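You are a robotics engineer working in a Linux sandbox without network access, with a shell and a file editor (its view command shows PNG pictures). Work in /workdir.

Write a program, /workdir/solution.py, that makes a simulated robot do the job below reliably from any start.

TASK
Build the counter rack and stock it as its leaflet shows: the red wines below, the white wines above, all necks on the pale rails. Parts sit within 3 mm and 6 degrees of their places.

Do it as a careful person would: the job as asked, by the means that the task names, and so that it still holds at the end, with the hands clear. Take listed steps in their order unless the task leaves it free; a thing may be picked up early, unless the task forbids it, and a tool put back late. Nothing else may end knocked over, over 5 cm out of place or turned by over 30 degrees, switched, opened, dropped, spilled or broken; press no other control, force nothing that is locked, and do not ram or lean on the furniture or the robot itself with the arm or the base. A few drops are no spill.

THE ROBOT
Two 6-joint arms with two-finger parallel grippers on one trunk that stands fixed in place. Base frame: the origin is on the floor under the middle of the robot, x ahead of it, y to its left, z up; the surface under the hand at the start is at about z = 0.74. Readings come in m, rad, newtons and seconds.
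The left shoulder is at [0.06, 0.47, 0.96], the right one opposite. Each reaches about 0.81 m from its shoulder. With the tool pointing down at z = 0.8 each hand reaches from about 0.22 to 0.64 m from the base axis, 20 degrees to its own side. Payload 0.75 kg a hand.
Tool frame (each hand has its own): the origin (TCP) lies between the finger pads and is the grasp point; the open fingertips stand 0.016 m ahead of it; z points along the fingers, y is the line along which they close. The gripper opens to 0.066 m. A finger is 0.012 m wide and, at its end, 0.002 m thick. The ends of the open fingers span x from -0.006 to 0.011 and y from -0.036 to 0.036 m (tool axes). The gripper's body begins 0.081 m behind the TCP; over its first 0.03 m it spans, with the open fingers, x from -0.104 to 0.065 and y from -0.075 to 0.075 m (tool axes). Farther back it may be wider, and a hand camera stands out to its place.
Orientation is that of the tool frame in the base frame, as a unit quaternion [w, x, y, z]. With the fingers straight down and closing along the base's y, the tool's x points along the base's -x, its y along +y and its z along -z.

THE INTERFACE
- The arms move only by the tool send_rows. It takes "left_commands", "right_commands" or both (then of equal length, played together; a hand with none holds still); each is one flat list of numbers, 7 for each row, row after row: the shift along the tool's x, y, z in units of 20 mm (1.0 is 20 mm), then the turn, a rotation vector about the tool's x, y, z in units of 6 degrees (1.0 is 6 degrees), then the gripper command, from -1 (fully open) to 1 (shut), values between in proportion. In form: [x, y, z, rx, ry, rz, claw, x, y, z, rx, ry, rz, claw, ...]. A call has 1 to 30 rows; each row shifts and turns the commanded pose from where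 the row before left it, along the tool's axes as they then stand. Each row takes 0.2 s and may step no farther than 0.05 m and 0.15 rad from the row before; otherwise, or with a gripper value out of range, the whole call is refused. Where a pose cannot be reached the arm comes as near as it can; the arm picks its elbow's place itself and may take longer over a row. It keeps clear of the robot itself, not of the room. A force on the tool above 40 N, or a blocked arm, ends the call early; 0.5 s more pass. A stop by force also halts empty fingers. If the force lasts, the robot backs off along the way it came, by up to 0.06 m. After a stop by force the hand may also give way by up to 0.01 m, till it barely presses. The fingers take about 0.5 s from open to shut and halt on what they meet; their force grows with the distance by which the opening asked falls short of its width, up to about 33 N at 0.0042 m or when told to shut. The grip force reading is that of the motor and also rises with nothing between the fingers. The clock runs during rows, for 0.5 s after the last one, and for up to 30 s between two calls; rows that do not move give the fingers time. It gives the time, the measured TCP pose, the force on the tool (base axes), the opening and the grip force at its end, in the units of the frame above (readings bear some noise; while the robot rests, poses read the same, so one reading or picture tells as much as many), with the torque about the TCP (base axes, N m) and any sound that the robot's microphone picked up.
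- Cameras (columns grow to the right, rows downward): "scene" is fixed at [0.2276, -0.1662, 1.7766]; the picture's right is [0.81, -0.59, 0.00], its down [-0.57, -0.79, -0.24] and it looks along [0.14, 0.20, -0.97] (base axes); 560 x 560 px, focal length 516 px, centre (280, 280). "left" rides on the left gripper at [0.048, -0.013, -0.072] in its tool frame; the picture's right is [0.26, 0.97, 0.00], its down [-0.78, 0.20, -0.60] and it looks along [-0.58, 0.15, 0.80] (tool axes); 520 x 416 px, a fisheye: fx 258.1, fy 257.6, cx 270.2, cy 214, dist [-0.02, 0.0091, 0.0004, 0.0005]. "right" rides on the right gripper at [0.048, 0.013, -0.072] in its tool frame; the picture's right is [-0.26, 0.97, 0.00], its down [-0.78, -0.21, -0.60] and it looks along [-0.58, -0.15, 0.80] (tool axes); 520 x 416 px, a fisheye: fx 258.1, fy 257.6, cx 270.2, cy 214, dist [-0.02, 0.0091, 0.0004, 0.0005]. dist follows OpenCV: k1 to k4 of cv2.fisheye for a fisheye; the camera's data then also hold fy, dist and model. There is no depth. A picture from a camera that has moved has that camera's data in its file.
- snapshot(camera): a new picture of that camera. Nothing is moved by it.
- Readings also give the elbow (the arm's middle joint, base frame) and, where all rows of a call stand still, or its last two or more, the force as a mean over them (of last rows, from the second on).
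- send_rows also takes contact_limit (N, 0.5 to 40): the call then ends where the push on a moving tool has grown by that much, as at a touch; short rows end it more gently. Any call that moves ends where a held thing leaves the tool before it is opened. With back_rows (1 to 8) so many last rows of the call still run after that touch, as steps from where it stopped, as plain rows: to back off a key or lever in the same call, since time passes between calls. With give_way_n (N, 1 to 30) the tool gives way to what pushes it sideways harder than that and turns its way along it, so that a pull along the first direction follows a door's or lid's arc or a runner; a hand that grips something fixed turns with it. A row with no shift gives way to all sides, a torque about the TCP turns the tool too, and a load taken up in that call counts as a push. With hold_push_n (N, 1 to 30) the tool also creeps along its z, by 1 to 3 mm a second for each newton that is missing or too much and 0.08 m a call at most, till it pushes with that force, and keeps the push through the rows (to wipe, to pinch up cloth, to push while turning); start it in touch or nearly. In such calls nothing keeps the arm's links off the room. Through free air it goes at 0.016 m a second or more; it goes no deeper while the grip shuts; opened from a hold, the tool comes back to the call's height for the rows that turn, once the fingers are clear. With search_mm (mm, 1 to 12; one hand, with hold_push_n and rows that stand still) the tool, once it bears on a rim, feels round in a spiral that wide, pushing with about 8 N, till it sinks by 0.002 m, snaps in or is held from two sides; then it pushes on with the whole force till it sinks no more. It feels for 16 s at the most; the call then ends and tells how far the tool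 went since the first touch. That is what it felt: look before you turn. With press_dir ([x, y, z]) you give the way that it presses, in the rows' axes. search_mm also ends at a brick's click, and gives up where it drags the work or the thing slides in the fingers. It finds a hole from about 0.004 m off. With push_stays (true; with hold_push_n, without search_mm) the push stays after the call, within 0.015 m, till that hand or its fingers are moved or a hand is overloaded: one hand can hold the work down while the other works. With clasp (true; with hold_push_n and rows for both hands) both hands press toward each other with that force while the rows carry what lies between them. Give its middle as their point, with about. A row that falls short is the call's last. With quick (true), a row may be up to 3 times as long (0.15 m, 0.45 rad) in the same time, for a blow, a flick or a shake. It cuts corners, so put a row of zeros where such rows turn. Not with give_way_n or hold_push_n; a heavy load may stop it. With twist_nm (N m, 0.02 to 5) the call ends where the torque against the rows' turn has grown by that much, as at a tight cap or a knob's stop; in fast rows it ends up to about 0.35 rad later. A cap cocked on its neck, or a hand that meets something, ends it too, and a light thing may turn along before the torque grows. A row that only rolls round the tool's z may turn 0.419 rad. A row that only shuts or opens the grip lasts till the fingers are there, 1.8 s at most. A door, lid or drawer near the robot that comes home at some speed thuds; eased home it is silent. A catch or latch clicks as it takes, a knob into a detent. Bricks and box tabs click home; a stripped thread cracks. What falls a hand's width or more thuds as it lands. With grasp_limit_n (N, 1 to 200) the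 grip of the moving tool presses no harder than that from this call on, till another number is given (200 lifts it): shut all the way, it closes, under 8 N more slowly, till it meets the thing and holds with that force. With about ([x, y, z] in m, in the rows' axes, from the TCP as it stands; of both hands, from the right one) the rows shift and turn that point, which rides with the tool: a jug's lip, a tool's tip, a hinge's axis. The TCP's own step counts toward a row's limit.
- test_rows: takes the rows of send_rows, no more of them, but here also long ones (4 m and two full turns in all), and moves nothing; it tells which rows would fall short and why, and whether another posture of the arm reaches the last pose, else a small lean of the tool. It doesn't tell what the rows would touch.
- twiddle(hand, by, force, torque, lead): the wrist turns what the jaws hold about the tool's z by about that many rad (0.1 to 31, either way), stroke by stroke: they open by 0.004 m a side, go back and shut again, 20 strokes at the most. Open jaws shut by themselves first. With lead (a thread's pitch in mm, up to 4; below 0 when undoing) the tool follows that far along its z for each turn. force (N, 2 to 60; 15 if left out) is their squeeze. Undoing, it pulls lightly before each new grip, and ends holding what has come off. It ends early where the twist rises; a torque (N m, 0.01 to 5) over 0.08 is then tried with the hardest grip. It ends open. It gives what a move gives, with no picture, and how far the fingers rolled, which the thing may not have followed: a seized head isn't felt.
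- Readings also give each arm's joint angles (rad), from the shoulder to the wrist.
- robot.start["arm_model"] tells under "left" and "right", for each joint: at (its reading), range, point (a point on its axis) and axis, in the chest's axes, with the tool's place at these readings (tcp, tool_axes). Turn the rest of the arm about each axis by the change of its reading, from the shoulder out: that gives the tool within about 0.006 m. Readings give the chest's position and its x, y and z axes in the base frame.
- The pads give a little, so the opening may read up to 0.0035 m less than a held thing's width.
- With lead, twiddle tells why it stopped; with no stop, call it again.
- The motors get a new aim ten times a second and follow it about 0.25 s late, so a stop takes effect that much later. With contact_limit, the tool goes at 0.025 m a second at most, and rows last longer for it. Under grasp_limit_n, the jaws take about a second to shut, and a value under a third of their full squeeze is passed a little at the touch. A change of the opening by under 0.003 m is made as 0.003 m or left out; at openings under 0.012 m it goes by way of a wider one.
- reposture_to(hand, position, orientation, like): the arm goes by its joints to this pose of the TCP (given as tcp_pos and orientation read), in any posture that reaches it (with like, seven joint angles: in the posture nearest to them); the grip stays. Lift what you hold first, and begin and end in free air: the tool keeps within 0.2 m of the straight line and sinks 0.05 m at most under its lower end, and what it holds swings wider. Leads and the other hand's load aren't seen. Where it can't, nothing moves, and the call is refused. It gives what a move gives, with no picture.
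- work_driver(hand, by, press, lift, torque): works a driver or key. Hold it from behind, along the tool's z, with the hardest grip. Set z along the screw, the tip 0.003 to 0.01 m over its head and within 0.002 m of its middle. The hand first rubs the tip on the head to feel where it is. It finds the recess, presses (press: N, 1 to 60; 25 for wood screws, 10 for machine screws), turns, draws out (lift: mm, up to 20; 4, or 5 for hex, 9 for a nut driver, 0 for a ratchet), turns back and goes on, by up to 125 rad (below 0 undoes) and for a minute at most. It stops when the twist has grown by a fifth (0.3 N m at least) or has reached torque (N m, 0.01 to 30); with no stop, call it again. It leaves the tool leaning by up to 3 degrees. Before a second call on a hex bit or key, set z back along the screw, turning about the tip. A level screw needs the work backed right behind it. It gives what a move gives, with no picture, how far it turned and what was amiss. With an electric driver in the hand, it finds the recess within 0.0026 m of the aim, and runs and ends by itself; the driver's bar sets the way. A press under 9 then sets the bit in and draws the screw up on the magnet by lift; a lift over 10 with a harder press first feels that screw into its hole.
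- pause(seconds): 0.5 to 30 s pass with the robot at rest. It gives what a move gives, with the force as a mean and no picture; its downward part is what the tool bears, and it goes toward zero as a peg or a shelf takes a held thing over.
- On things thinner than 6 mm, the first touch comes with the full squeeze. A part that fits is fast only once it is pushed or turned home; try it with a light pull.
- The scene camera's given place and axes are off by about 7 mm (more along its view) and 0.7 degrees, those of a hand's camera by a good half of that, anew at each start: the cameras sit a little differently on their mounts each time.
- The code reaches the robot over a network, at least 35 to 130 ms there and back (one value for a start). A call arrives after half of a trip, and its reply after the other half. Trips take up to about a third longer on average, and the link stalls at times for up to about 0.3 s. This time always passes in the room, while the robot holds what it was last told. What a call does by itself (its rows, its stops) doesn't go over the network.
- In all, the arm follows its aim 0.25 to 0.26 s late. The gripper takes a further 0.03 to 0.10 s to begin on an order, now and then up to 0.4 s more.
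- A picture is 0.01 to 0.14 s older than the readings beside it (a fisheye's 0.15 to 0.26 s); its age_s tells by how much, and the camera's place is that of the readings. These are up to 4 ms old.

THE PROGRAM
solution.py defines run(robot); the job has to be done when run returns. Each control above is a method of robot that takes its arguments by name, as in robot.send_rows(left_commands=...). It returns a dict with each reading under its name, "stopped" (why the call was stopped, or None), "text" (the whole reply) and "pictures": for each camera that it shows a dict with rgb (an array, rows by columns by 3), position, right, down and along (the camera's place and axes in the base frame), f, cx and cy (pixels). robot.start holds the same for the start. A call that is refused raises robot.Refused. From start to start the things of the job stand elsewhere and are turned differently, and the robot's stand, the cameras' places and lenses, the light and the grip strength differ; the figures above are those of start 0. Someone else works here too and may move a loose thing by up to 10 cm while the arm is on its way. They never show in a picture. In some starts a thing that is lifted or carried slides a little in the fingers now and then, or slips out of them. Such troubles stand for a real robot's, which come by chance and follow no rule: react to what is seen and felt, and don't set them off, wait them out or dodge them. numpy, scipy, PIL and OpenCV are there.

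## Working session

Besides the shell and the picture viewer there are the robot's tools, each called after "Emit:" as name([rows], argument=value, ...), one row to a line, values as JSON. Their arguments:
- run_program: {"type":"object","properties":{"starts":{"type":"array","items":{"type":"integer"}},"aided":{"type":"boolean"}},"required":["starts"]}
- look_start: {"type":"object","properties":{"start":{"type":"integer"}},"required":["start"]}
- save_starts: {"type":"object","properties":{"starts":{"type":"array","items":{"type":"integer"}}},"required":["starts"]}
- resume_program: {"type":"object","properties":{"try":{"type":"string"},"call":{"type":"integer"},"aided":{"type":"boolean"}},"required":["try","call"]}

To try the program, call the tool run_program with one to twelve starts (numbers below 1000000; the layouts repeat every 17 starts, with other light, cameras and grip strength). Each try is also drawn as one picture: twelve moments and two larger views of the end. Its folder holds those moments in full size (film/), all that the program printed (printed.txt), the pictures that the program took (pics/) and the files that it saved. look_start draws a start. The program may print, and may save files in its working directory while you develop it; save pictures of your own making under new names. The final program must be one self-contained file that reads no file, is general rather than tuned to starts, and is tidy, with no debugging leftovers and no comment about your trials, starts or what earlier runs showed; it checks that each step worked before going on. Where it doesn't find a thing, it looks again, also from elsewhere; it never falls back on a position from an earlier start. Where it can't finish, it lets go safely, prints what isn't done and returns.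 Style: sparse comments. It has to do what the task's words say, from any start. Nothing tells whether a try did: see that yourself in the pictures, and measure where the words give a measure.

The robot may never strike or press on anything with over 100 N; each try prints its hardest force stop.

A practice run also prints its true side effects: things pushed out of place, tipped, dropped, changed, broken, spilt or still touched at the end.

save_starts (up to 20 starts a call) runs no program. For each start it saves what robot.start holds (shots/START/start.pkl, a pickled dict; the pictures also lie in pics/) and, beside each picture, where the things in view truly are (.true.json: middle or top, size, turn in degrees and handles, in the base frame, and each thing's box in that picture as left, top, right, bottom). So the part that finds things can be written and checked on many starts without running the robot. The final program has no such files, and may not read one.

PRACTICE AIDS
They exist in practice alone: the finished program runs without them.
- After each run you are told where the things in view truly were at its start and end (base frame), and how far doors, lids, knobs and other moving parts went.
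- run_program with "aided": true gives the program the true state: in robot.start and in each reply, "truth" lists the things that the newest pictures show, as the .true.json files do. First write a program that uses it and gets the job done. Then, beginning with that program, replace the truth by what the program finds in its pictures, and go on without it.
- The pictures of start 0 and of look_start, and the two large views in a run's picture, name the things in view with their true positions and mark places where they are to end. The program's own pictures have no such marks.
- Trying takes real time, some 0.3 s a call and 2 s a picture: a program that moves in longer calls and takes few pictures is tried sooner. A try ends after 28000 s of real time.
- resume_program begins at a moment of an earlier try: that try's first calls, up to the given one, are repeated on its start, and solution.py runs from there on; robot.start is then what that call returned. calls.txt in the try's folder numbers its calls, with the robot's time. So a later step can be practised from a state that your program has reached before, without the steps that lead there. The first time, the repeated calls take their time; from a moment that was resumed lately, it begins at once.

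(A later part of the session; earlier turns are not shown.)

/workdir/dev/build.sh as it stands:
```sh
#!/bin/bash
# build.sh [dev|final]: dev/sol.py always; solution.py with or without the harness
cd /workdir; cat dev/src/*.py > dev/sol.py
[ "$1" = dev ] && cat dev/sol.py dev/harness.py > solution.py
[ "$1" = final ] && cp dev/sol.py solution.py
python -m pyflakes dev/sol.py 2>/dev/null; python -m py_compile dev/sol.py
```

```bash
cd /workdir && cat dev/src/30_vision.py; cat dev/show.py; cat dev/util.py
```

```text
# ---------------------------------------------------------------- pictures

class View:
    """A picture with its camera; T is the camera's frame (x right, y down, z along)."""

    def __init__(self, picture):
        self.rgb = np.asarray(picture["rgb"])
        u, _, v = np.linalg.svd(np.array([picture["right"], picture["down"], picture["along"]], float).T)
        self.T = frame(picture["position"], u @ v)
        self.f = np.array([picture["f"], picture.get("fy", picture["f"])], float)
        self.c = np.array([picture["cx"], picture["cy"]], float)
        self.k = np.array(picture["dist"], float) if picture.get("model") == "fisheye" else None
        self.smooth = cv2.GaussianBlur(self.rgb.astype(np.float32), (0, 0), 0.7)
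        self.usable = np.zeros(self.rgb.shape[:2], np.uint8)
        self.usable[3:-3, 3:-3] = 1
        if self.k is not None:
            v, u = np.indices(self.usable.shape)
            self.usable[(np.hypot(u - self.c[0], v - self.c[1]) > 1.03 * self.f[0]) | (v > 0.9 * len(v))] = 0
        self.open = self.usable.copy()
        self.ridges, self.maps = None, {}

    @property
    def eye(self):
        return self.T[:3, 3]

    def bend(self, t):
        k, t2 = self.k, t * t
        return 1 + t2 * (k[0] + t2 * (k[1] + t2 * (k[2] + t2 * k[3])))

    def project(self, P):
        Q = local(self.T, P)
        if self.k is None:
            return Q[..., :2] / np.maximum(Q[..., 2:], 1e-4) * self.f + self.c
        r = np.hypot(Q[..., 0], Q[..., 1]) + 1e-12
        t = np.arctan2(r, Q[..., 2])
        return Q[..., :2] * (t * self.bend(t) / r)[..., None] * self.f + self.c

    def at(self, image, uv):
        """Nearest pixels of the image; its border stands for all that lies outside."""
        u = np.clip(np.rint(uv[..., 0]), 0, image.shape[1] - 1).astype(np.intp)
        v = np.clip(np.rint(uv[..., 1]), 0, image.shape[0] - 1).astype(np.intp)
        return image[v, u]

    def cover(self, mask, P, margin):
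        """Clears the mask where the convex hull of the points shows."""
        P = P[local(self.T, P)[:, 2] > 5 * MM]
        if len(P) > 2:
            hull = cv2.convexHull(np.clip(np.rint(self.project(P)), -3000, 3000).astype(np.int32))
            cv2.fillConvexPoly(mask, hull, 0)
            cv2.polylines(mask, [hull], True, 0, 2 * margin + 1)

    def visible(self, P, blockers):
        seen = self.at(self.usable, self.project(P)) > 0
        for thing in blockers:
            if seen.any():
                seen[seen] = ~thing.hides(P[seen], self.eye)
        return seen

    def slope(self, P):
        """Pixels per metre: the picture's two axes by the room's three."""
        uv = self.project(P)
        return uv, np.stack([self.project(P + 1e-5 * e) - uv for e in np.eye(3)], -1) / 1e-5

    def strength(self, uv, normal, sign, reach):
        """Edge strength on short lines across the expected edges."""
        offsets = np.arange(-reach - 2, reach + 3)
        grid = (uv[:, None] + offsets[:, None] * normal[:, None]).astype(np.float32)
        line = cv2.remap(self.smooth, grid[..., 0], grid[..., 1], cv2.INTER_LINEAR, borderMode=cv2.BORDER_REPLICATE)
        change = (line[:, 2:] - line[:, :-2]) / 2
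        size = norm(change) * (change.sum(-1) * sign[:, None] <= 0)
        return size, (line[:, 2:] + line[:, :-2]).mean(-1) / 2


class Outline:
    """The edges of a thing as the view should show them."""

    def __init__(self, view, thing, seen):
        rows = thing.edges(view.eye)[seen]
        self.P = rows[:, :3]
        self.uv, self.slope = view.slope(self.P)
        along = np.einsum("nij,nj->ni", self.slope, rows[:, 3:6])
        self.weight = np.minimum(norm(along) / 3, 1)
        self.normal = unit(np.c_[along[:, 1], -along[:, 0]])
        self.pull = np.einsum("ni,nij->nj", self.normal, self.slope)
        self.sign = np.sign((self.pull * rows[:, 6:]).sum(1))
        self.across = np.abs(unit(rows[:, 3:6]) @ thing.axis) < 0.93

    def jacobian(self, pivot):
        return np.c_[self.pull, np.cross(self.P - pivot, self.pull)]

    def peaks(self, view, reach):
        """Offsets of the edges found across each sample, and how clear each is."""
        size, level = view.strength(self.uv, self.normal, self.sign, reach)
        left, mid, right = size[:, :-2], size[:, 1:-1], size[:, 2:]
        offset = np.arange(-reach, reach + 1) + 0.5 * (left - right) / np.minimum(left - 2 * mid + right, -1e-6)
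        contrast = mid / (0.035 * level[:, 1:-1] + 3.5)
        clear = np.where((mid >= left) & (mid > right), contrast ** 2 / (1 + contrast ** 2), 0) ** 2
        return np.where(clear > 0, offset, 0), clear


def fit(views, fixed, loose=(), held=(), blockers=(), camera=None, pivot=None, reaches=(6, 3, 2)):
    """Moves the first view's camera and the loose and held things till their edges match the pictures.

    camera is the spread of that camera's pose about the pivot; loose and held are pairs of thing and
    spread, and held things ride with the camera. Gives each thing's share of matched edges with the
    number of its edges in sight, and the covariance of each moved pose.
    """
    pairs = list(loose) + list(held)
    things = list(fixed) + [thing for thing, _ in pairs]
    riding = [thing for thing, _ in held]
    spreads = [np.zeros((6, 6)) if camera is None else camera] + [S for _, S in pairs]
    pivot = views[0].eye if pivot is None else pivot
    first = [views[0].T] + [thing.T for thing, _ in pairs]
    x = np.zeros(6 * len(spreads))
    seen = {}
    for reach in reaches:
        blocks = []
        for view in views:
            if reach > 2 or view not in seen:
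                points = [thing.edges(view.eye)[:, :3] for thing in things]
                seen[view] = np.split(view.visible(np.vstack(points), things + list(blockers)),
                                      np.cumsum([len(P) for P in points])[:-1])
            for i, thing in enumerate(things):
                if seen[view][i].any():
                    outline = Outline(view, thing, seen[view][i])
                    J = np.zeros((len(outline.P), len(x)))
                    if view is views[0] and thing not in riding:
                        J[:, :6] = -outline.jacobian(pivot) @ spreads[0]
                    k = i - len(fixed) + 1
                    if k > 0:
                        J[:, 6 * k:6 * k + 6] = outline.jacobian(thing.p) @ spreads[k]
                    blocks.append((J, *outline.peaks(view, reach), outline.weight, outline.across, np.full(len(J), i)))
        if not blocks:
            return {thing: (0.0, 0.0) for thing in things}, [S @ S.T for S in spreads]
        J, offset, clear, weight, across, owner = (np.concatenate(part) for part in zip(*blocks))
        step = np.zeros(len(x))
        for width in np.geomspace(max(0.6 * reach, 0.7), max(0.22 * reach, 0.55), 6):
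            odds = clear * np.exp(-0.5 * ((offset - (J @ step)[:, None]) / width) ** 2)
            total = odds.sum(1)
            aim = (odds * offset).sum(1) / (total + 1e-12)
            W = weight * total / (total + 0.12) * np.minimum(clear.max(1) + 0.1, 1) / max(1.2, width) ** 2
            H = (J * W[:, None]).T @ J + np.eye(len(x))
            step = np.linalg.solve(H, (J * W[:, None]).T @ aim - x)
        x += step
        moves = [S @ x[6 * k:6 * k + 6] for k, S in enumerate(spreads)]
        views[0].T = twisted(first[0], moves[0], pivot)
        for (thing, _), T, move in zip(pairs, first[1:], moves[1:]):
            thing.T = twisted(T, move)
            if thing in riding:
                thing.T = twisted(thing.T, moves[0], pivot)
    match = (clear * np.exp(-0.5 * (offset - (J @ step)[:, None]) ** 2)).max(1) * weight
    counts = np.bincount(owner, weight, len(things))
    shares = np.minimum(np.bincount(owner, match, len(things)) / (counts + 1),
                        (np.bincount(owner, match * across, len(things)) + 3) / (np.bincount(owner, weight * across, len(things)) + 3) + 0.1)
    C = np.linalg.inv(H)
    return (dict(zip(things, zip(shares, counts))),
            [S @ C[6 * k:6 * k + 6, 6 * k:6 * k + 6] @ S.T for k, S in enumerate(spreads)])


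def edge_maps(view, blur):
    """For each of eight directions: how near a clear edge across that direction is."""
    if view.ridges is None:
        gx, gy = (cv2.Sobel(view.smooth, cv2.CV_32F, *d, scale=1 / 8) for d in ((1, 0), (0, 1)))
        xx, yy, xy = (gx * gx).sum(-1), (gy * gy).sum(-1), (gx * gy).sum(-1)
        contrast = (xx + yy) / (0.035 * view.smooth.mean(-1) + 3.5) ** 2
        way = 0.5 * np.arctan2(2 * xy, xx - yy)
        size = np.sqrt(xx + yy)
        v, u = np.indices(size.shape, np.float32)
        crest = np.ones(size.shape, bool)
        for s in (1, -1):
            crest &= size >= cv2.remap(size, u + s * np.cos(way), v + s * np.sin(way), cv2.INTER_LINEAR)
        clear = crest * (contrast / (1 + contrast)) ** 2 * view.usable
        view.ridges = [(clear * np.maximum(np.cos(2 * (way - k * np.pi / 8)), 0) ** 3).astype(np.float32) for k in range(8)]
    if blur not in view.maps:
        view.maps[blur] = np.stack([np.minimum(cv2.GaussianBlur(r, (0, 0), blur) * 2.5 * blur, 1) for r in view.ridges])
    return view.maps[blur]


def evidence(view, uv, normal, blur):
    maps = edge_maps(view, blur)
    way = np.rint(np.arctan2(normal[..., 1], normal[..., 0]) * 8 / np.pi).astype(np.intp) % 8
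    u = np.clip(np.rint(uv[..., 0]), 0, maps.shape[2] - 1).astype(np.intp)
    v = np.clip(np.rint(uv[..., 1]), 0, maps.shape[1] - 1).astype(np.intp)
    return maps[way, v, u]


def template_scores(views, shape, rows, poses, blur):
    """Mean edge evidence for an outline in each of many poses. A round shape turns its x to the eye."""
    scores = []
    rows = rows.astype(np.float32)
    for T in np.array_split(poses.astype(np.float32), len(poses) * len(rows) // 100000 + 1):
        found, expected = 0, 4
        for view in views:
            if isinstance(shape, Turned):
                T[:, :3, 1] = unit(np.cross(T[:, :3, 2], view.eye - T[:, :3, 3]))
                T[:, :3, 0] = np.cross(T[:, :3, 1], T[:, :3, 2])
            uv = view.project(apply(T, rows[:, :3]))
            along = view.project(apply(T, rows[:, :3] + rows[:, 3:6])) - uv
            weight = np.minimum(norm(along) / 3, 1) * view.at(view.open, uv)
            found = found + (weight * evidence(view, uv, along[..., ::-1] * (1, -1), blur)).sum(1)
            expected = expected + weight.sum(1)
        scores.append(found / expected)
    return np.concatenate(scores)


def hunt(views, things, blockers, S, pivot, seed=0, samples=260):
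    """The shift and turn of the things together, within the spread S, that best meets the pictures' edges."""
    outlines = [Outline(view, thing, view.visible(thing.edges(view.eye)[:, :3], list(things) + list(blockers)))
                for view in views for thing in things]
    P, uv, slope, normal, weight, sign = (np.concatenate([getattr(o, name) for o in outlines])
                                          for name in ("P", "uv", "slope", "normal", "weight", "sign"))
    if weight.sum() < 5:
        return np.zeros(6)
    rng = np.random.default_rng(seed)
    odds = weight * (1 + 2 * np.abs(sign))
    some = rng.choice(len(P), samples, p=odds / odds.sum())
    source = np.repeat(np.arange(len(outlines)) // len(things), [len(o.P) for o in outlines])[some]
    J = (np.concatenate([slope, np.cross((P - pivot)[:, None], slope)], 2)[some] @ S).astype(np.float32)
    mean, width = np.zeros(6), np.eye(6)
    for count, keep in ((2500, 50), (1000, 35), (700, 30), (500, 25), (300, 20)):
        x = mean + rng.normal(size=(count, 6)) @ width.T
        scatter = np.sqrt(((J @ width) ** 2).sum((1, 2)).mean() / 2)
        blur = min((1.2, 2.0, 3.2, 5.0), key=lambda b: abs(b - 0.45 * scatter))
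        places = uv[some] + (x.astype(np.float32) @ J.reshape(-1, 6).T).reshape(count, -1, 2)
        score = sum(evidence(views[i], places[:, source == i], normal[some][source == i], blur).sum(1) for i in set(source))
        best = x[np.argsort(0.002 * (x * x).sum(1) - score / samples)[:keep]]
        share = np.linspace(1, 0.1, keep) ** 2
        mean = np.average(best, 0, share)
        width = root(np.cov(best.T, aweights=share) + 0.05 * width @ width.T)
    return S @ best[:5].mean(0)


def felt_tone(red, green, blue):
    return 3 * np.clip(green - red - np.percentile(cv2.blur(green - red, (7, 7)), 97) + 0.1, -0.03, 0.07)


def paper_tone(red, green, blue):
    return blue


def find_sheet(views, tone, half, poses, filled=0.0):
    """The pose in which a rectangle is most clearly higher in tone than what surrounds it."""
    rim = rectangle(half, 0, 50 * MM)
    inward = 10 * MM * unit(np.cross(rim[:, 3:6], EZ))
    face = grid(np.linspace(-0.8, 0.8, 5), np.linspace(-0.92, 0.92, 13), [0]) * half
    score = 0
    for view in views:
        image = np.where(view.usable, cv2.GaussianBlur(tone(*np.log(view.smooth + 10).transpose(2, 0, 1)), (0, 0), 3), np.nan)
        inside, outside, middle = (view.at(image, view.project(apply(poses, P)))
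                                   for P in (rim[:, :3] + inward, rim[:, :3] - inward, face))
        score = score + np.nansum(np.clip(inside - outside, -0.2, 0.3), 1) + filled * np.nansum(middle, 1)
    return poses[score.argmax()]


def find_mount(views, nominal, width):
    """The hand camera's true place on the tool, from the outline of the dark fingers."""
    fingers = Thing("fingers", np.eye(4), FingerOutline(width))
    shifts = grid(*[np.arange(-n, n + 1) * 1.2 * MM for n in (11, 8, 13)])
    score = 0
    for view in views:
        view.T = nominal
        outline = Outline(view, fingers, slice(0, None, 2))
        grey = np.log(cv2.GaussianBlur(view.smooth.mean(-1), (0, 0), 1.5) + 15)
        uv, inward = view.project(outline.P - shifts[:, None]), 3.5 * outline.normal * outline.sign[:, None]
        score = score + np.clip(view.at(grey, uv - inward) - view.at(grey, uv + inward), -0.3, 0.6).mean(1)
    for view in views:
        view.T = shifted(nominal, shifts[score.argmax()])
    coarse = views[0].T
    fit(views, [], loose=[(fingers, spread(3, 0.25))], reaches=(4, 3, 2))
    return inv(fingers.T) @ coarse
from util import *
run=sys.argv[1];L=pickle.load(open(glob.glob(f'/workdir/runs/{run}*/log.pkl')[0],'rb'))
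idx=eval(sys.argv[2]);cols=int(sys.argv[3]);sc=float(sys.argv[4]);ims=[]
for i in idx:
    e=L[i];v=View(e['pic']);v.T=e['T']
    im=draw(v,[] if len(sys.argv)>5 else [Thing(k,T) for k,T in e['things']],[Thing('f',e['tool'],Fingers(e['width']))],gamma=0.7)
    ims.append(cv2.resize(im,None,fx=sc/2,fy=sc/2,interpolation=cv2.INTER_AREA))
sheet(ims,'/workdir/v/a.png',cols,1,idx)
import sys,pickle,json,time,glob;sys.path.insert(0,'/workdir/dev')
import numpy as np,cv2
import sol
from sol import *
from sheet import sheet
np.set_printoptions(precision=4,suppress=True,linewidth=170)
def truth(s):
    seen={}
    for c in ['scene','left','right']:
        for t in json.load(open(f'/workdir/shots/{s}/pics/000_{c}.true.json'))['things']: seen[(t['name'],tuple(t['centre']))]=t
    return list(seen.values())
def true_things(tr):
    out=[]
    for t in tr:
        n=t['name'];c=np.array(t['centre']);yaw=t['yaw']*DEG;tl=t['tilt']*DEG
        if 'post' in n: out.append(Thing('post',frame(c+(0.0005*EZ if not tl else 0),rz(yaw)@rx(-tl))))
        elif 'rail' in n: out.append(Thing(n[:4],frame(c,rz(yaw+np.pi/2)@ry(tl))))
        elif 'quarter' in n: out.append(Thing('red' if 'red' in n else 'white',frame(c+0.0005*EZ,ry(-np.pi/2))))
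        elif 'base' in n: out.append(Thing('base',frame(c-0.02*EZ,rz(yaw+np.pi/2))))
        elif 'board' in n: out.append(Thing('board',frame(c-0.001*EZ,rz(yaw+np.pi/2))))
    return out
def rpose(r,h):
    w,x,y,z=r[h+'_orientation'];return frame(r[h+'_tcp_pos'],Rotation.from_quat([x,y,z,w]).as_matrix())
def draw(view,things,blockers=(),scale=2,gamma=0.8):
    im=cv2.resize((255*(view.rgb/255.)**gamma).astype(np.uint8),None,fx=scale,fy=scale,interpolation=cv2.INTER_CUBIC)
    for t in things:
        P=t.edges(view.eye)[:,:3];P=P[view.visible(P,list(things)+list(blockers))]
        for u in (view.project(P)+0.5)*scale-0.5: cv2.circle(im,tuple(np.rint(u*16).astype(int)),12,(0,255,255) if t.kind!='post' else (255,0,255),-1,cv2.LINE_AA,4)
    return im
def pics(run): return [e for e in pickle.load(open(f'/workdir/runs/{run}/log.pkl','rb')) if 'pic' in e]
def darkmask(v):
    m=(v.smooth.max(-1)<62).astype(np.uint8)
    m=cv2.morphologyEx(m,cv2.MORPH_OPEN,np.ones((5,5)))
    n,lab=cv2.connectedComponents(m)
    m=np.isin(lab,[l for l in np.unique(lab[-6,40:-40]) if l]).astype(np.uint8)
    v.usable[cv2.dilate(m,np.ones((9,9)))>0]=0
def survey(s):
    import glob
    L=pickle.load(open(glob.glob(f'/workdir/runs/00[78]_start{s}/log.pkl')[0],'rb'))
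    views=[];tr={}
    for e in L:
        v=View(e['pic']);v.T=e['T'];views.append(v)
        if 'tool' in e:
            for side in (1,-1): v.cover(v.usable,apply(e['tool'],(FINGER_POINTS+e['width']/2*EY)*(1,side,1)),3)
            v.usable[380:]=0
        for t in e['truth']['things'] if isinstance(e['truth'],dict) else e['truth']: tr[(t['name'],tuple(t['centre']))]=t
    fixed=[Thing(k,L[0][k]) for k in ('board','base','leaflet')]
    if s==22: views=views[1:]
    tt=true_things(tr.values());tb=[t for t in tt if t.kind=='board'][0]
    M=fixed[0].T@inv(tb.T)
    for t in tt: t.T=M@t.T
    return views,fixed,[t for t in tt if t.kind not in('board','base')]
```

```bash
cd /workdir/dev && ./build.sh dev >/dev/null; python3 show.py 023_start41 "[110,113]" 2 1.7
```

```text
(no output)
```

View /workdir/v/a.png

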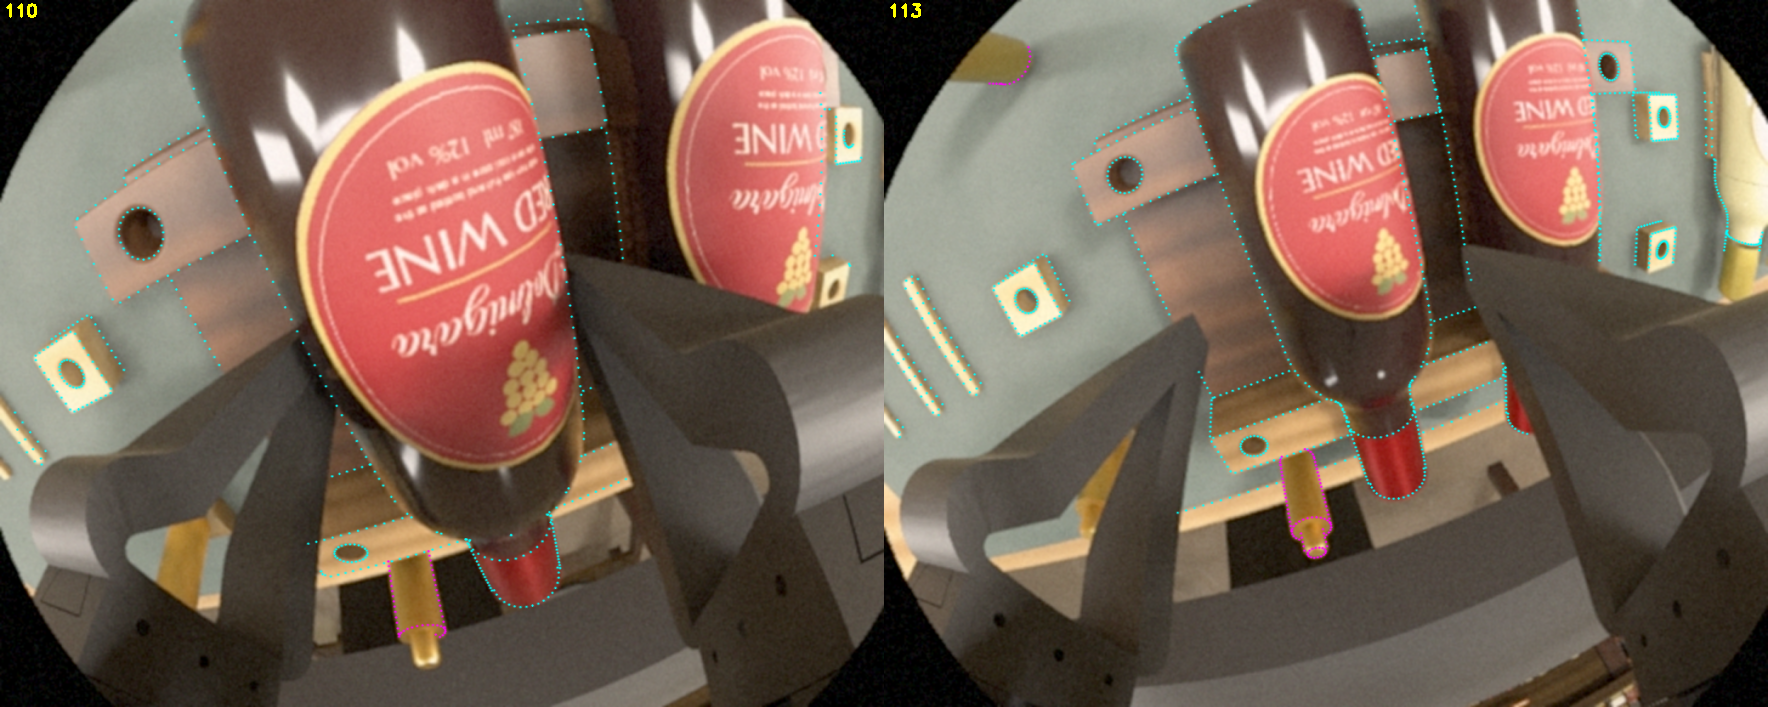

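```bash
cd /workdir/dev && cat > t47.py <<'E'
import sys,glob,re,numpy as np
np.set_printoptions(precision=1,suppress=True)
for f in sorted(sum((glob.glob(f'/workdir/runs/{p}*/trace.txt') for p in sys.argv[1:]),[])):
    on=False
    for l in open(f):
        if 'TAKE' in l: kind=l.split()[2]+' '+l.split()[3][0];tx=l.split(' x ')[-1].strip();seq=[]
        if 'PUT slot' in l: on=True;E=[];tz=l.split('tool z')[-1].strip();n0=None
        m=re.search(r'err\[(.*?)\]',l)
        if m and 'focus' in l and not on: seq.append(np.array(m[1].split(),float))
        if not on: continue
        if m and 'held' in l: E.append(np.array(m[1].split(),float));n0=l.split()[2]
        if ' grip ' in l and 'TAKE' not in l or 'TROUBLE' in l:
            on=False
            if kind.split()[0] in('red','white') and E: print(f.split('/')[-2],n0,kind,'z',tz,'x',tx,'held err',np.mean(E[1:],0) if len(E)>1 else E[0],'before',seq[-2][[0,2]] if len(seq)>1 else '',seq[-1][[0,2]] if seq else '')
E
python3 t47.py 023 022 | awk '!($1=="023_start41" && $2>125 && $2<240)'
```

```text
023_start35 33 red l z [0.51 -0.17 -0.85] x [0.86 0.08 0.50] held err [ 0.4  0.  -0.1] before [0.2 0.7] [0.1 0.7]
023_start35 45 red r z [0.11 0.09 -0.99] x [-0.99 0.01 -0.10] held err [-0.  -0.3  1.1] before [ 0.3 -0.4] [ 0.4 -0.4]
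023_start35 56 red l z [0.10 -0.46 -0.88] x [-0.99 -0.04 -0.10] held err [-0.4 -0.3  0.3] before [-0.1  0.7] [-0.2  0.7]
023_start35 171 white r z [0.09 0.06 -0.99] x [-0.99 0.01 -0.10] held err [-0.1 -0.1  0.3] before [1.  0.1] [1.3 0.1]
023_start35 184 white r z [-0.01 0.14 -0.99] x [-1.00 0.01 0.00] held err [-0.2 -0.3  0.3] before [-0.2  0.1] [-0.3  0.1]
023_start41 41 red r z [0.22 0.40 -0.89] x [-0.98 0.08 -0.19] held err [-0.3 -0.3  1. ] before [0.8 0.7] [0.6 0.7]
023_start41 59 red l z [0.20 -0.45 -0.87] x [-0.98 -0.11 -0.19] held err [-0.3  0.   0.7] before [-0.7  0.7] [-0.8  0.7]
023_start41 86 red r z [-0.31 -0.15 -0.94] x [-0.73 -0.61 -0.31] held err [ 2.1 -0.5  1.2] before [-1.7  0.7] [-1.7  0.7]
023_start41 98 red r z [0.01 -0.23 -0.97] x [1.00 -0.00 -0.00] held err [ 4.3 -0.2  2.3] before [0.2 0.5] [2.3 1.6]
023_start41 111 red r z [0.01 -0.21 -0.98] x [1.00 -0.00 0.00] held err [4.1 0.2 2.3] before [0.8 0.7] [3.  1.9]
023_start41 123 red r z [0.01 -0.20 -0.98] x [1.00 0.00 0.00] held err [3.9 0.1 2.4] before [1.2 0.4] [3.6 1.7]
023_start41 264 red r z [-0.11 -0.08 -0.99] x [-0.16 0.98 0.10] held err [-1.3  0.6 -0.8] before [-0.4 -0.3] [-0.3 -0.3]
023_start41 392 white r z [-0.10 0.08 -0.99] x [-0.99 -0.02 0.10] held err [ 0.8 -0.   0.3] before [-0.3  0.1] [-0.2  0.1]
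023_start41 406 white r z [-0.10 0.15 -0.98] x [-0.99 -0.01 0.10] held err [ 1.  -0.1  0.5] before [0.8 0.1] [0.7 0.1]
023_start45 18 red l z [0.12 -0.21 -0.97] x [-0.99 -0.03 -0.10] held err [-0.1 -0.7  0.5] before [-0.3  0.7] [-0.5  0.7]
023_start45 31 red l z [-0.01 -0.14 -0.99] x [-1.00 0.00 0.00] held err [ 0.  -0.   1.2] before [0.3 0.7] [0.1 0.7]
023_start45 137 white r z [0.09 0.40 -0.91] x [-0.99 0.06 -0.10] held err [ 0.4 -0.1  0.8] before [0.9 1.1] [-0.   1.1]
023_start45 151 white r z [0.00 0.17 -0.99] x [-1.00 0.02 0.00] held err [0.9 0.3 0.6] before [1.  1.1] [0.9 1.1]
023_start47 19 red l z [0.13 -0.40 -0.90] x [-0.99 -0.07 -0.10] held err [ 1.3 -0.9  0.4] before [-6.   0.7] [-6.2  0.7]
023_start47 35 red l z [0.11 -0.14 -0.98] x [-0.99 -0.01 -0.10] held err [-0.4 -0.1 -0.5] before [-4.6  0.7] [-4.7  0.7]
023_start50 30 red l z [0.40 -0.06 -0.91] x [0.91 0.03 0.41] held err [ 1.1 -0.5  1.4] before [0.1 0.7] [0.  0.7]
023_start50 43 red r z [0.31 0.08 -0.95] x [0.95 -0.02 0.31] held err [ 1.1 -0.5  1.5] before [ 0.2 -0.4] [ 0.5 -0.4]
023_start50 56 red l z [0.22 -0.20 -0.96] x [-0.98 -0.04 -0.20] held err [-1.8 -1.2  3.2] before [-0.2  0.7] [-0.9  0.7]
023_start50 85 red l z [0.32 -0.17 -0.93] x [-0.43 -0.85 0.30] held err [ 2.5 -0.1  1.6] before [-0.1 -0.3] [-0.1 -0.3]
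023_start50 187 white r z [0.09 0.29 -0.95] x [-0.99 0.04 -0.10] held err [ 1.1 -1.4  0.3] before [0.4 0.1] [0.7 0.1]
023_start50 200 white r z [0.00 0.16 -0.99] x [-1.00 0.00 0.00] held err [ 0.4 -0.4  0.7] before [0.9 0.1] [0.8 0.1]
023_start54 20 red l z [0.32 -0.44 -0.84] x [-0.95 -0.13 -0.28] held err [-0.2  0.3  0.5] before [0.2 0.7] [-0.2  0.7]
023_start54 41 red r z [0.20 0.11 -0.97] x [-0.98 0.03 -0.21] held err [-0.6 -0.   0.7] before [ 0.2 -0.4] [ 0.1 -0.4]
023_start54 52 red l z [0.31 -0.47 -0.83] x [-0.95 -0.11 -0.28] held err [-0.5  0.6  0.8] before [0.3 0.7] [-0.5  0.7]
023_start54 77 red l z [0.32 -0.45 -0.83] x [0.56 -0.78 0.27] held err [1.2 1.2 1.7] before [-0.4 -0.3] [-0.5 -0.3]
023_start54 192 white r z [0.19 0.12 -0.97] x [-0.98 0.05 -0.21] held err [-0.1  0.2  0.8] before [1.1 0.1] [0.4 0.1]
023_start54 207 white r z [-0.02 0.13 -0.99] x [-1.00 0.01 0.00] held err [ 0.  -0.1  0.7] before [0.5 0.1] [0.5 0.1]
```

```bash
cd /workdir && sed -n 183,233p runs/023_start41/trace.txt | cut -c1-200 | sed 's/board.*held/held/'; cd dev; python3 show.py 023_start41 "[66,68]" 2 1.5
```

```text
 190.1 PUT slot cost 3.4 [0.392 -0.121 0.796] tool z [0.20 -0.45 -0.87]
 196.2    follow 24 miss [-3.5 -2.2 0.4] [-7 0 -2 2 2 -2] F [-12 18 -2] w 50.8
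 196.2 look 48 c122 l 0.2s d[-0.3 0.5 -0.6][-0.2 0.1 -0.1] held 0.53/131 slid[-0.3 -0.2 -0.8][-0.2 0.4 -0.2] err[-0.6 -0.2 0.3] tilt 90
 196.2   OFF [-3.8 -1.7 33.2 -3.8 -0.7 34.2] miss 5.1 turn 0.7 aside [0.0 0.0]
 196.2   LINE UP
 199.7    follow 12 miss [-0.4 0.3 0.7] [-0 -4 6 -1 -3 5] F [1 -2 1] w 50.8
 199.7 look 49 c124 l 0.5s d[-0.4 0.3 0.4][-0.0 0.3 0.2] held 0.44/130 slid[0.5 0.0 0.1][0.1 -0.1 0.3] err[-0.9 0.5 0.4] tilt 90
 199.7   OFF [-1.2 0.2 16.9 -1.2 0.8 16.6] miss 1.6 turn 0.3 aside [0.0 0.0]
 199.7   STEP 12.4
 201.3    follow 1 miss [1.0 -0.0 1.8] [2 -4 4 -5 -6 5] F [0 -1 1] w 50.8
 201.3 look 50 c126 l 0.5s d[-0.1 -1.3 0.8][-0.2 -0.4 -0.3] held 0.43/130 slid[0.1 -0.1 0.1][-0.2 -0.1 0.3] err[0.1 -0.4 0.4] tilt 91
 201.3   OFF [0.8 -1.8 15.7 0.9 -1.0 13.8] miss 2.1 turn 1.0 aside [0.0 0.0]
 201.3   STEP 11.2
 202.8    follow 1 miss [0.5 -0.2 0.9] [0 0 -3 3 2 -7] F [3 -5 1] w 50.8
 202.8 look 51 c128 l 0.5s d[-0.4 0.1 -0.1][0.0 0.0 0.0] held 0.45/130 slid[-0.0 0.0 -0.1][-0.0 0.6 -0.2] err[-0.5 0.0 -0.2] tilt 90
 202.8   OFF [0.3 0.3 12.0 0.3 -0.3 12.3] miss 0.5 turn 0.3 aside [0.0 0.0]
 202.8   STEP 7.8
 204.4    follow 1 miss [-0.4 0.3 -0.3] [0 0 0 -1 2 -2] F [5 -8 -2] w 50.8
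 204.4 look 52 c130 l 0.5s d[0.0 0.2 -0.1][0.0 0.0 0.0] held 0.45/129 slid[-0.2 0.0 -0.0][-0.3 0.1 0.0] err[-0.0 -0.3 0.3] tilt 90
 204.4   OFF [-0.2 0.8 7.5 -0.2 0.6 7.9] miss 0.8 turn 0.2 aside [0.0 0.0]
 204.4   STEP 3.5
 206.0    follow 1 miss [0.0 -1.6 2.8] [0 0 -9 -5 7 6] F [4 -7 -1] w 50.8
 206.0 look 53 c132 l 0.5s d[-0.1 0.2 -0.1][0.0 0.0 0.1] held 0.45/130 slid[-0.1 -0.0 0.1][-0.3 -0.1 0.1] err[-0.8 -0.4 0.0] tilt 91
 206.0   OFF [0.0 -1.5 6.7 0.0 -1.3 6.1] miss 1.5 turn 0.3 aside [0.0 0.0]
 206.0   STEP 3.5
 207.6    follow 1 miss [0.0 0.3 -0.8] [-2 0 2 11 -3 -6] F [4 -5 -3] w 50.8
 207.6 look 54 c134 l 0.3s d[0.5 0.1 0.4][-0.0 -0.1 0.0] held 0.47/130 slid[-0.9 -0.2 -2.0][-0.1 1.0 -1.2] err[0.1 0.2 2.7] tilt 91
 207.6   OFF [0.9 1.8 4.4 0.9 0.6 5.8] miss 2.1 turn 0.9 aside [0.0 0.0]
 210.1    follow 7 miss [0.6 0.1 -1.9] [1 1 6 -2 -12 -4] F [6 -10 -11] w 50.8
 210.1 look 55 c136 l 0.2s d[0.1 0.7 -0.6][0.1 0.0 0.0] held 0.49/132 slid[1.0 0.3 2.0][0.2 -1.3 1.2] err[-0.8 -0.2 0.0] tilt 92
 210.1   OFF [0.0 -0.3 13.1 0.1 -0.0 9.7] miss 0.3 turn 1.7 aside [0.0 0.0]
 210.1   STEP 8.6
 211.3    follow 1 miss [0.9 0.3 1.1] [0 -1 -2 7 3 -10] F [-10 18 -0] w 50.8
 211.3 look 56 c138 l 0.5s d[-0.2 -0.2 -0.3][-0.1 -0.0 -0.0] held 0.46/131 slid[-0.1 -0.0 -0.1][-0.1 0.1 0.0] err[-0.3 -0.2 0.1] tilt 91
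 211.3   OFF [0.6 0.3 10.4 0.6 -0.6 8.6] miss 1.0 turn 1.0 aside [0.0 0.0]
 211.3   STEP 5.9
 213.0    follow 1 miss [-1.3 -0.4 0.5] [0 -2 3 -10 0 8] F [-12 18 1] w 50.8
 213.0 look 57 c140 l 0.5s d[-0.1 -0.1 0.4][0.0 0.1 0.1] held 0.44/129 slid[0.1 0.0 0.0][0.1 0.3 -0.2] err[-0.4 -0.6 0.4] tilt 91
 213.0   OFF [-1.5 -0.5 6.8 -1.5 -0.8 6.8] miss 2.0 turn 0.2 aside [0.0 0.0]
 213.0   STEP 3.5
 214.6    follow 1 miss [0.1 -0.1 -0.0] [0 3 -8 1 9 4] F [-8 14 1] w 50.8
 214.6 look 58 c142 l 0.3s d[-0.1 -0.3 -0.2][0.1 -0.2 0.1] held 0.49/129 slid[-0.8 -0.1 -1.6][-0.5 0.6 -0.9] err[-0.4 0.6 1.3] tilt 91
 214.6   OFF [0.5 1.1 4.4 0.5 0.1 5.1] miss 1.2 turn 0.6 aside [0.0 0.0]
 214.6   SINK
 214.6   STEP -0.3
 215.9    follow 1 miss [0.9 0.7 1.6] [2 -2 -2 -0 6 -0] F [-10 17 4] w 50.8
 215.9 look 59 c144 l 0.2s d[-0.1 -0.3 0.4][-0.1 -0.0 -0.0] held 0.48/129 slid[-1.2 -0.3 -1.0][-0.1 1.8 -0.2] err[0.8 0.9 2.6] tilt 90
 215.9   OFF [1.7 0.2 1.0 1.8 1.5 5.0] miss 2.7 turn 2.1 aside [0.0 0.0]
 215.9   SUNK 5.0
 215.9 TROUBLE the red part does not come to rest
 215.9 FREE HANDS
```

View /workdir/v/a.png

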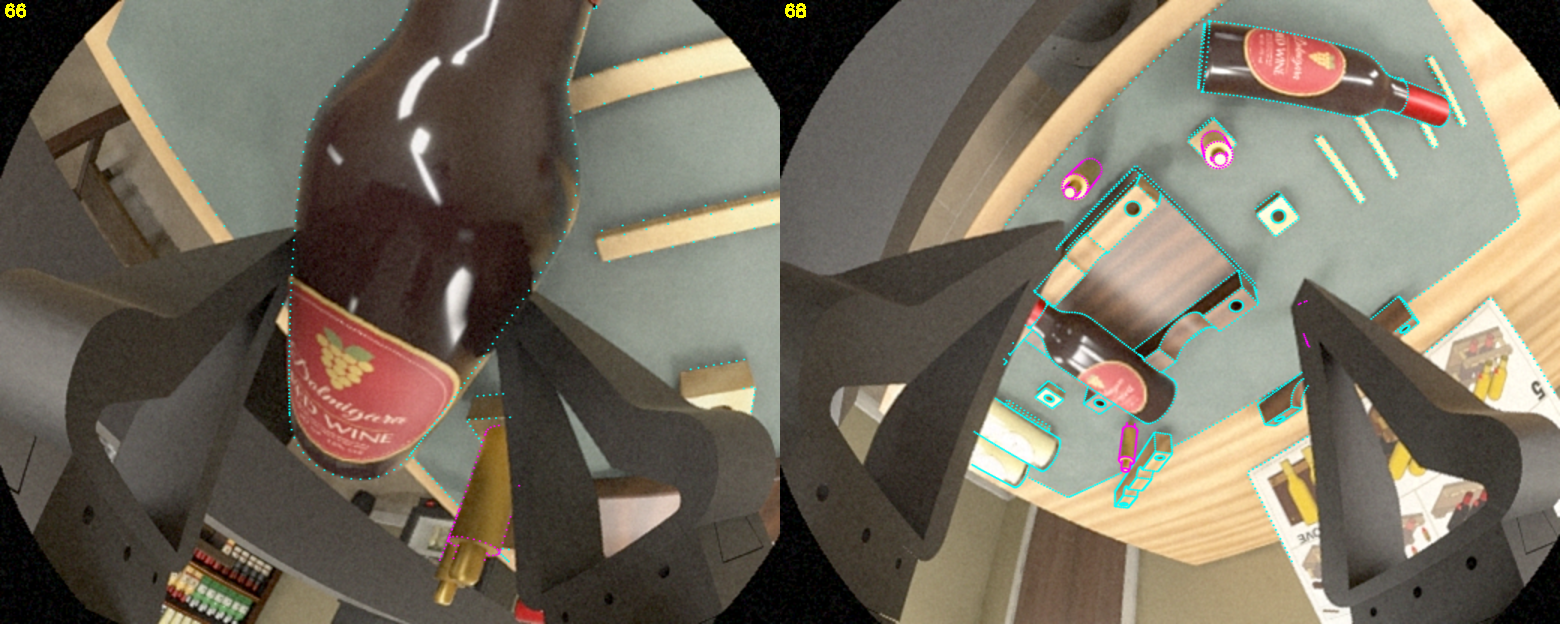

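```bash
cd /workdir && awk '/TAKE post/{n++} n==1' runs/023_start45/trace.txt | grep -v follow | cut -c1-210 | sed 's/ 0\..s / /' | head -64
```

```text
 142.8 TAKE post right cost 3.2 [0.350 -0.409 0.752] -> [0.420 -0.081 0.813] grip [-10 0 13] tool z [-0.04 -0.24 -0.97] x [-0.15 -0.96 0.24] 
 157.3 look 34 c86 r d[1.8 0.3 2.0][-0.9 0.9 -0.3] board 0.36 base 0.00/0 focus 0.47/77 moved[0.4 -2.5 -2.8] err[-3.1 2.0 0.3] tilt 90
 158.8 look 35 c88 r d[0.3 0.5 1.2][-0.6 0.0 0.3] board 0.37 base 0.00/0 focus 0.47/78 moved[0.2 0.2 -0.2] err[-2.9 2.3 0.2] tilt 90
 160.8   settled [-0.3 -1.5 1.7]
 162.2 look 36 c91 r d[-3.7 0.2 -1.9][0.3 -0.3 0.1] board 0.40 base 0.00/0 focus 0.57/82 moved[2.2 -0.6 -0.3] err[-0.7 1.6 -0.1] tilt 90
 164.7   settled [-0.3 0.3 -0.2]
 166.1 grip 0.0 -> 16.9
 168.8 look 37 c96 r d[-0.4 -0.9 0.3][0.5 0.1 0.1] board 0.41 base 0.00/0 held 0.75/61 slid[-0.0 -0.0 -0.5][-0.3 -0.3 0.5] err[0.2 0.5 0.4] tilt 90
 168.8 PUT slot cost 0.7 [0.420 -0.081 0.813] tool z [-0.56 0.72 -0.41]
 174.5 look 38 c98 r d[-0.8 -2.7 0.9][0.4 -0.2 -1.0] board 0.63 base 0.57/233 held 0.68/64 slid[0.2 -0.2 -0.6][-0.5 1.0 0.4] err[-0.5 -0.4 0.1] tilt 179
 174.5   OFF [-0.7 -5.0 41.6] miss 9.2 turn 1.2 aside [0.0 0.0]
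 174.5   LINE UP
 176.4 look 39 c100 r d[-0.0 -0.4 -0.5][-0.0 -0.1 -0.1] board 0.66 base 0.51/280 held 0.72/64 slid[0.1 0.1 -0.1][-0.2 0.1 0.0] err[0.1 -0.1 -0.3] tilt 180
 176.4   OFF [0.7 -1.3 27.2] miss 2.8 turn 0.4 aside [0.0 0.0]
 176.4   STEP 22.7
 177.7 look 40 c102 r d[0.0 -0.2 -0.1][-0.0 0.1 -0.0] board 0.70 base 0.50/291 held 0.72/63 slid[-0.1 -0.0 0.1][-0.1 -0.3 -0.1] err[-0.8 -0.1 0.2] tilt 179
 177.7   OFF [-0.2 0.4 22.7] miss 0.9 turn 0.7 aside [0.0 0.0]
 177.7   STEP 18.2
 179.0 look 41 c104 r d[0.1 -0.1 1.2][0.1 -0.1 0.0] board 0.68 base 0.47/307 held 0.70/64 slid[0.1 0.0 -0.2][0.1 0.5 0.1] err[-0.4 -0.1 0.0] tilt 180
 179.0   OFF [-0.1 -0.3 17.5] miss 0.6 turn 0.8 aside [0.0 0.0]
 179.0   STEP 15.5
 180.3 look 42 c106 r d[0.1 -0.3 -0.6][0.0 0.1 -0.1] board 0.71 base 0.47/315 held 0.73/64 slid[0.0 -0.0 0.0][-0.2 0.1 -0.1] err[0.1 -0.2 0.5] tilt 179
 180.3   OFF [0.9 -0.2 15.0] miss 1.6 turn 0.2 aside [0.0 0.0]
 180.3   SINK
 180.3   STEP 10.5
 181.6 look 43 c108 r d[0.6 -0.1 0.5][-0.0 -0.1 0.0] board 0.73 base 0.45/324 held 0.74/64 slid[0.1 0.0 -0.1][-0.2 0.2 -0.2] err[-0.3 -0.7 0.4] tilt 179
 181.6   OFF [0.8 -0.5 11.9] miss 1.7 turn 0.7 aside [0.0 0.0]
 181.6   STEP 7.4
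 182.9 look 44 c110 r d[-0.7 -0.2 -0.4][-0.0 0.2 0.0] board 0.78 base 0.44/336 held 0.74/60 slid[0.0 -0.0 -0.1][-0.3 1.0 0.0] err[0.4 -0.9 0.4] tilt 179
 182.9   OFF [1.1 -1.5 6.9] miss 3.4 turn 1.0 aside [0.0 0.0]
 182.9   STEP 2.4
 184.2 look 45 c112 r d[0.1 -0.3 0.3][-0.1 0.0 -0.0] board 0.77 base 0.45/343 held 0.69/56 slid[-0.1 -0.0 0.1][-0.0 1.1 0.1] err[-0.1 -0.3 0.8] tilt 179
 184.2   OFF [0.8 -2.3 1.3] miss 4.3 turn 1.6 aside [0.0 0.0]
 184.2   STEP -1.5
 185.5 look 46 c114 r d[-0.0 -0.2 -0.3][0.1 -0.0 -0.0] board 0.77 base 0.45/340 held 0.66/54 slid[0.2 0.1 -0.3][0.1 -0.9 -0.1] err[0.6 -0.8 -0.1] tilt 178
 185.5   OFF [0.9 -1.8 0.4] miss 3.6 turn 0.4 aside [0.0 0.0]
 185.5   SUNK 0.4
 185.5   STEP -1.5
 186.8 look 47 c116 r d[-0.1 0.0 0.3][0.1 -0.1 0.0] board 0.77 base 0.45/338 held 0.65/54 slid[-0.0 -0.0 0.1][-0.1 1.3 0.3] err[-0.2 -1.7 -0.1] tilt 178
 186.8   OFF [1.1 -2.3 0.4] miss 4.6 turn 1.1 aside [0.0 0.0]
 186.8   STEP -1.5
 188.2 look 48 c118 r d[0.2 -0.2 -0.1][-0.1 0.1 -0.1] board 0.78 base 0.43/339 held 0.67/54 slid[-0.0 -0.0 -0.0][0.1 0.8 0.1] err[-0.3 -0.9 -0.0] tilt 178
 188.2   OFF [1.1 -2.1 0.5] miss 4.3 turn 0.5 aside [0.0 0.0]
 188.2   STEP -1.5
 189.7 look 49 c120 r d[0.3 -0.5 0.2][0.0 -0.0 -0.0] board 0.76 base 0.45/340 held 0.66/55 slid[0.0 -0.0 -0.1][-0.1 1.2 -0.2] err[0.6 -1.2 0.0] tilt 177
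 189.7   OFF [1.3 -2.3 0.5] miss 4.9 turn 0.3 aside [0.0 0.0]
 189.7   STEP -1.5
 190.9 look 50 c122 r d[-0.2 0.2 0.2][0.0 -0.0 -0.0] board 0.77 base 0.43/339 held 0.71/45 slid[1.3 0.2 -1.4][-0.1 -0.3 -0.1] err[0.6 -3.0 -0.8] tilt 176
 190.9   OFF [1.9 -3.3 -0.3] miss 6.9 turn 1.2 aside [0.0 0.0]
 192.6 grip 31.9 -> 31.9
 194.9 look 51 c125 r d[-0.3 -0.8 -0.1][0.0 0.0 0.0] board 0.68 base 0.64/103 focus 0.68/70 moved[0.7 -1.7 0.4] err[0.0 -1.5 0.9] tilt 180
 194.9 JUDGE post [0.4 -1.6 0.4] 0.4 deg seated
```

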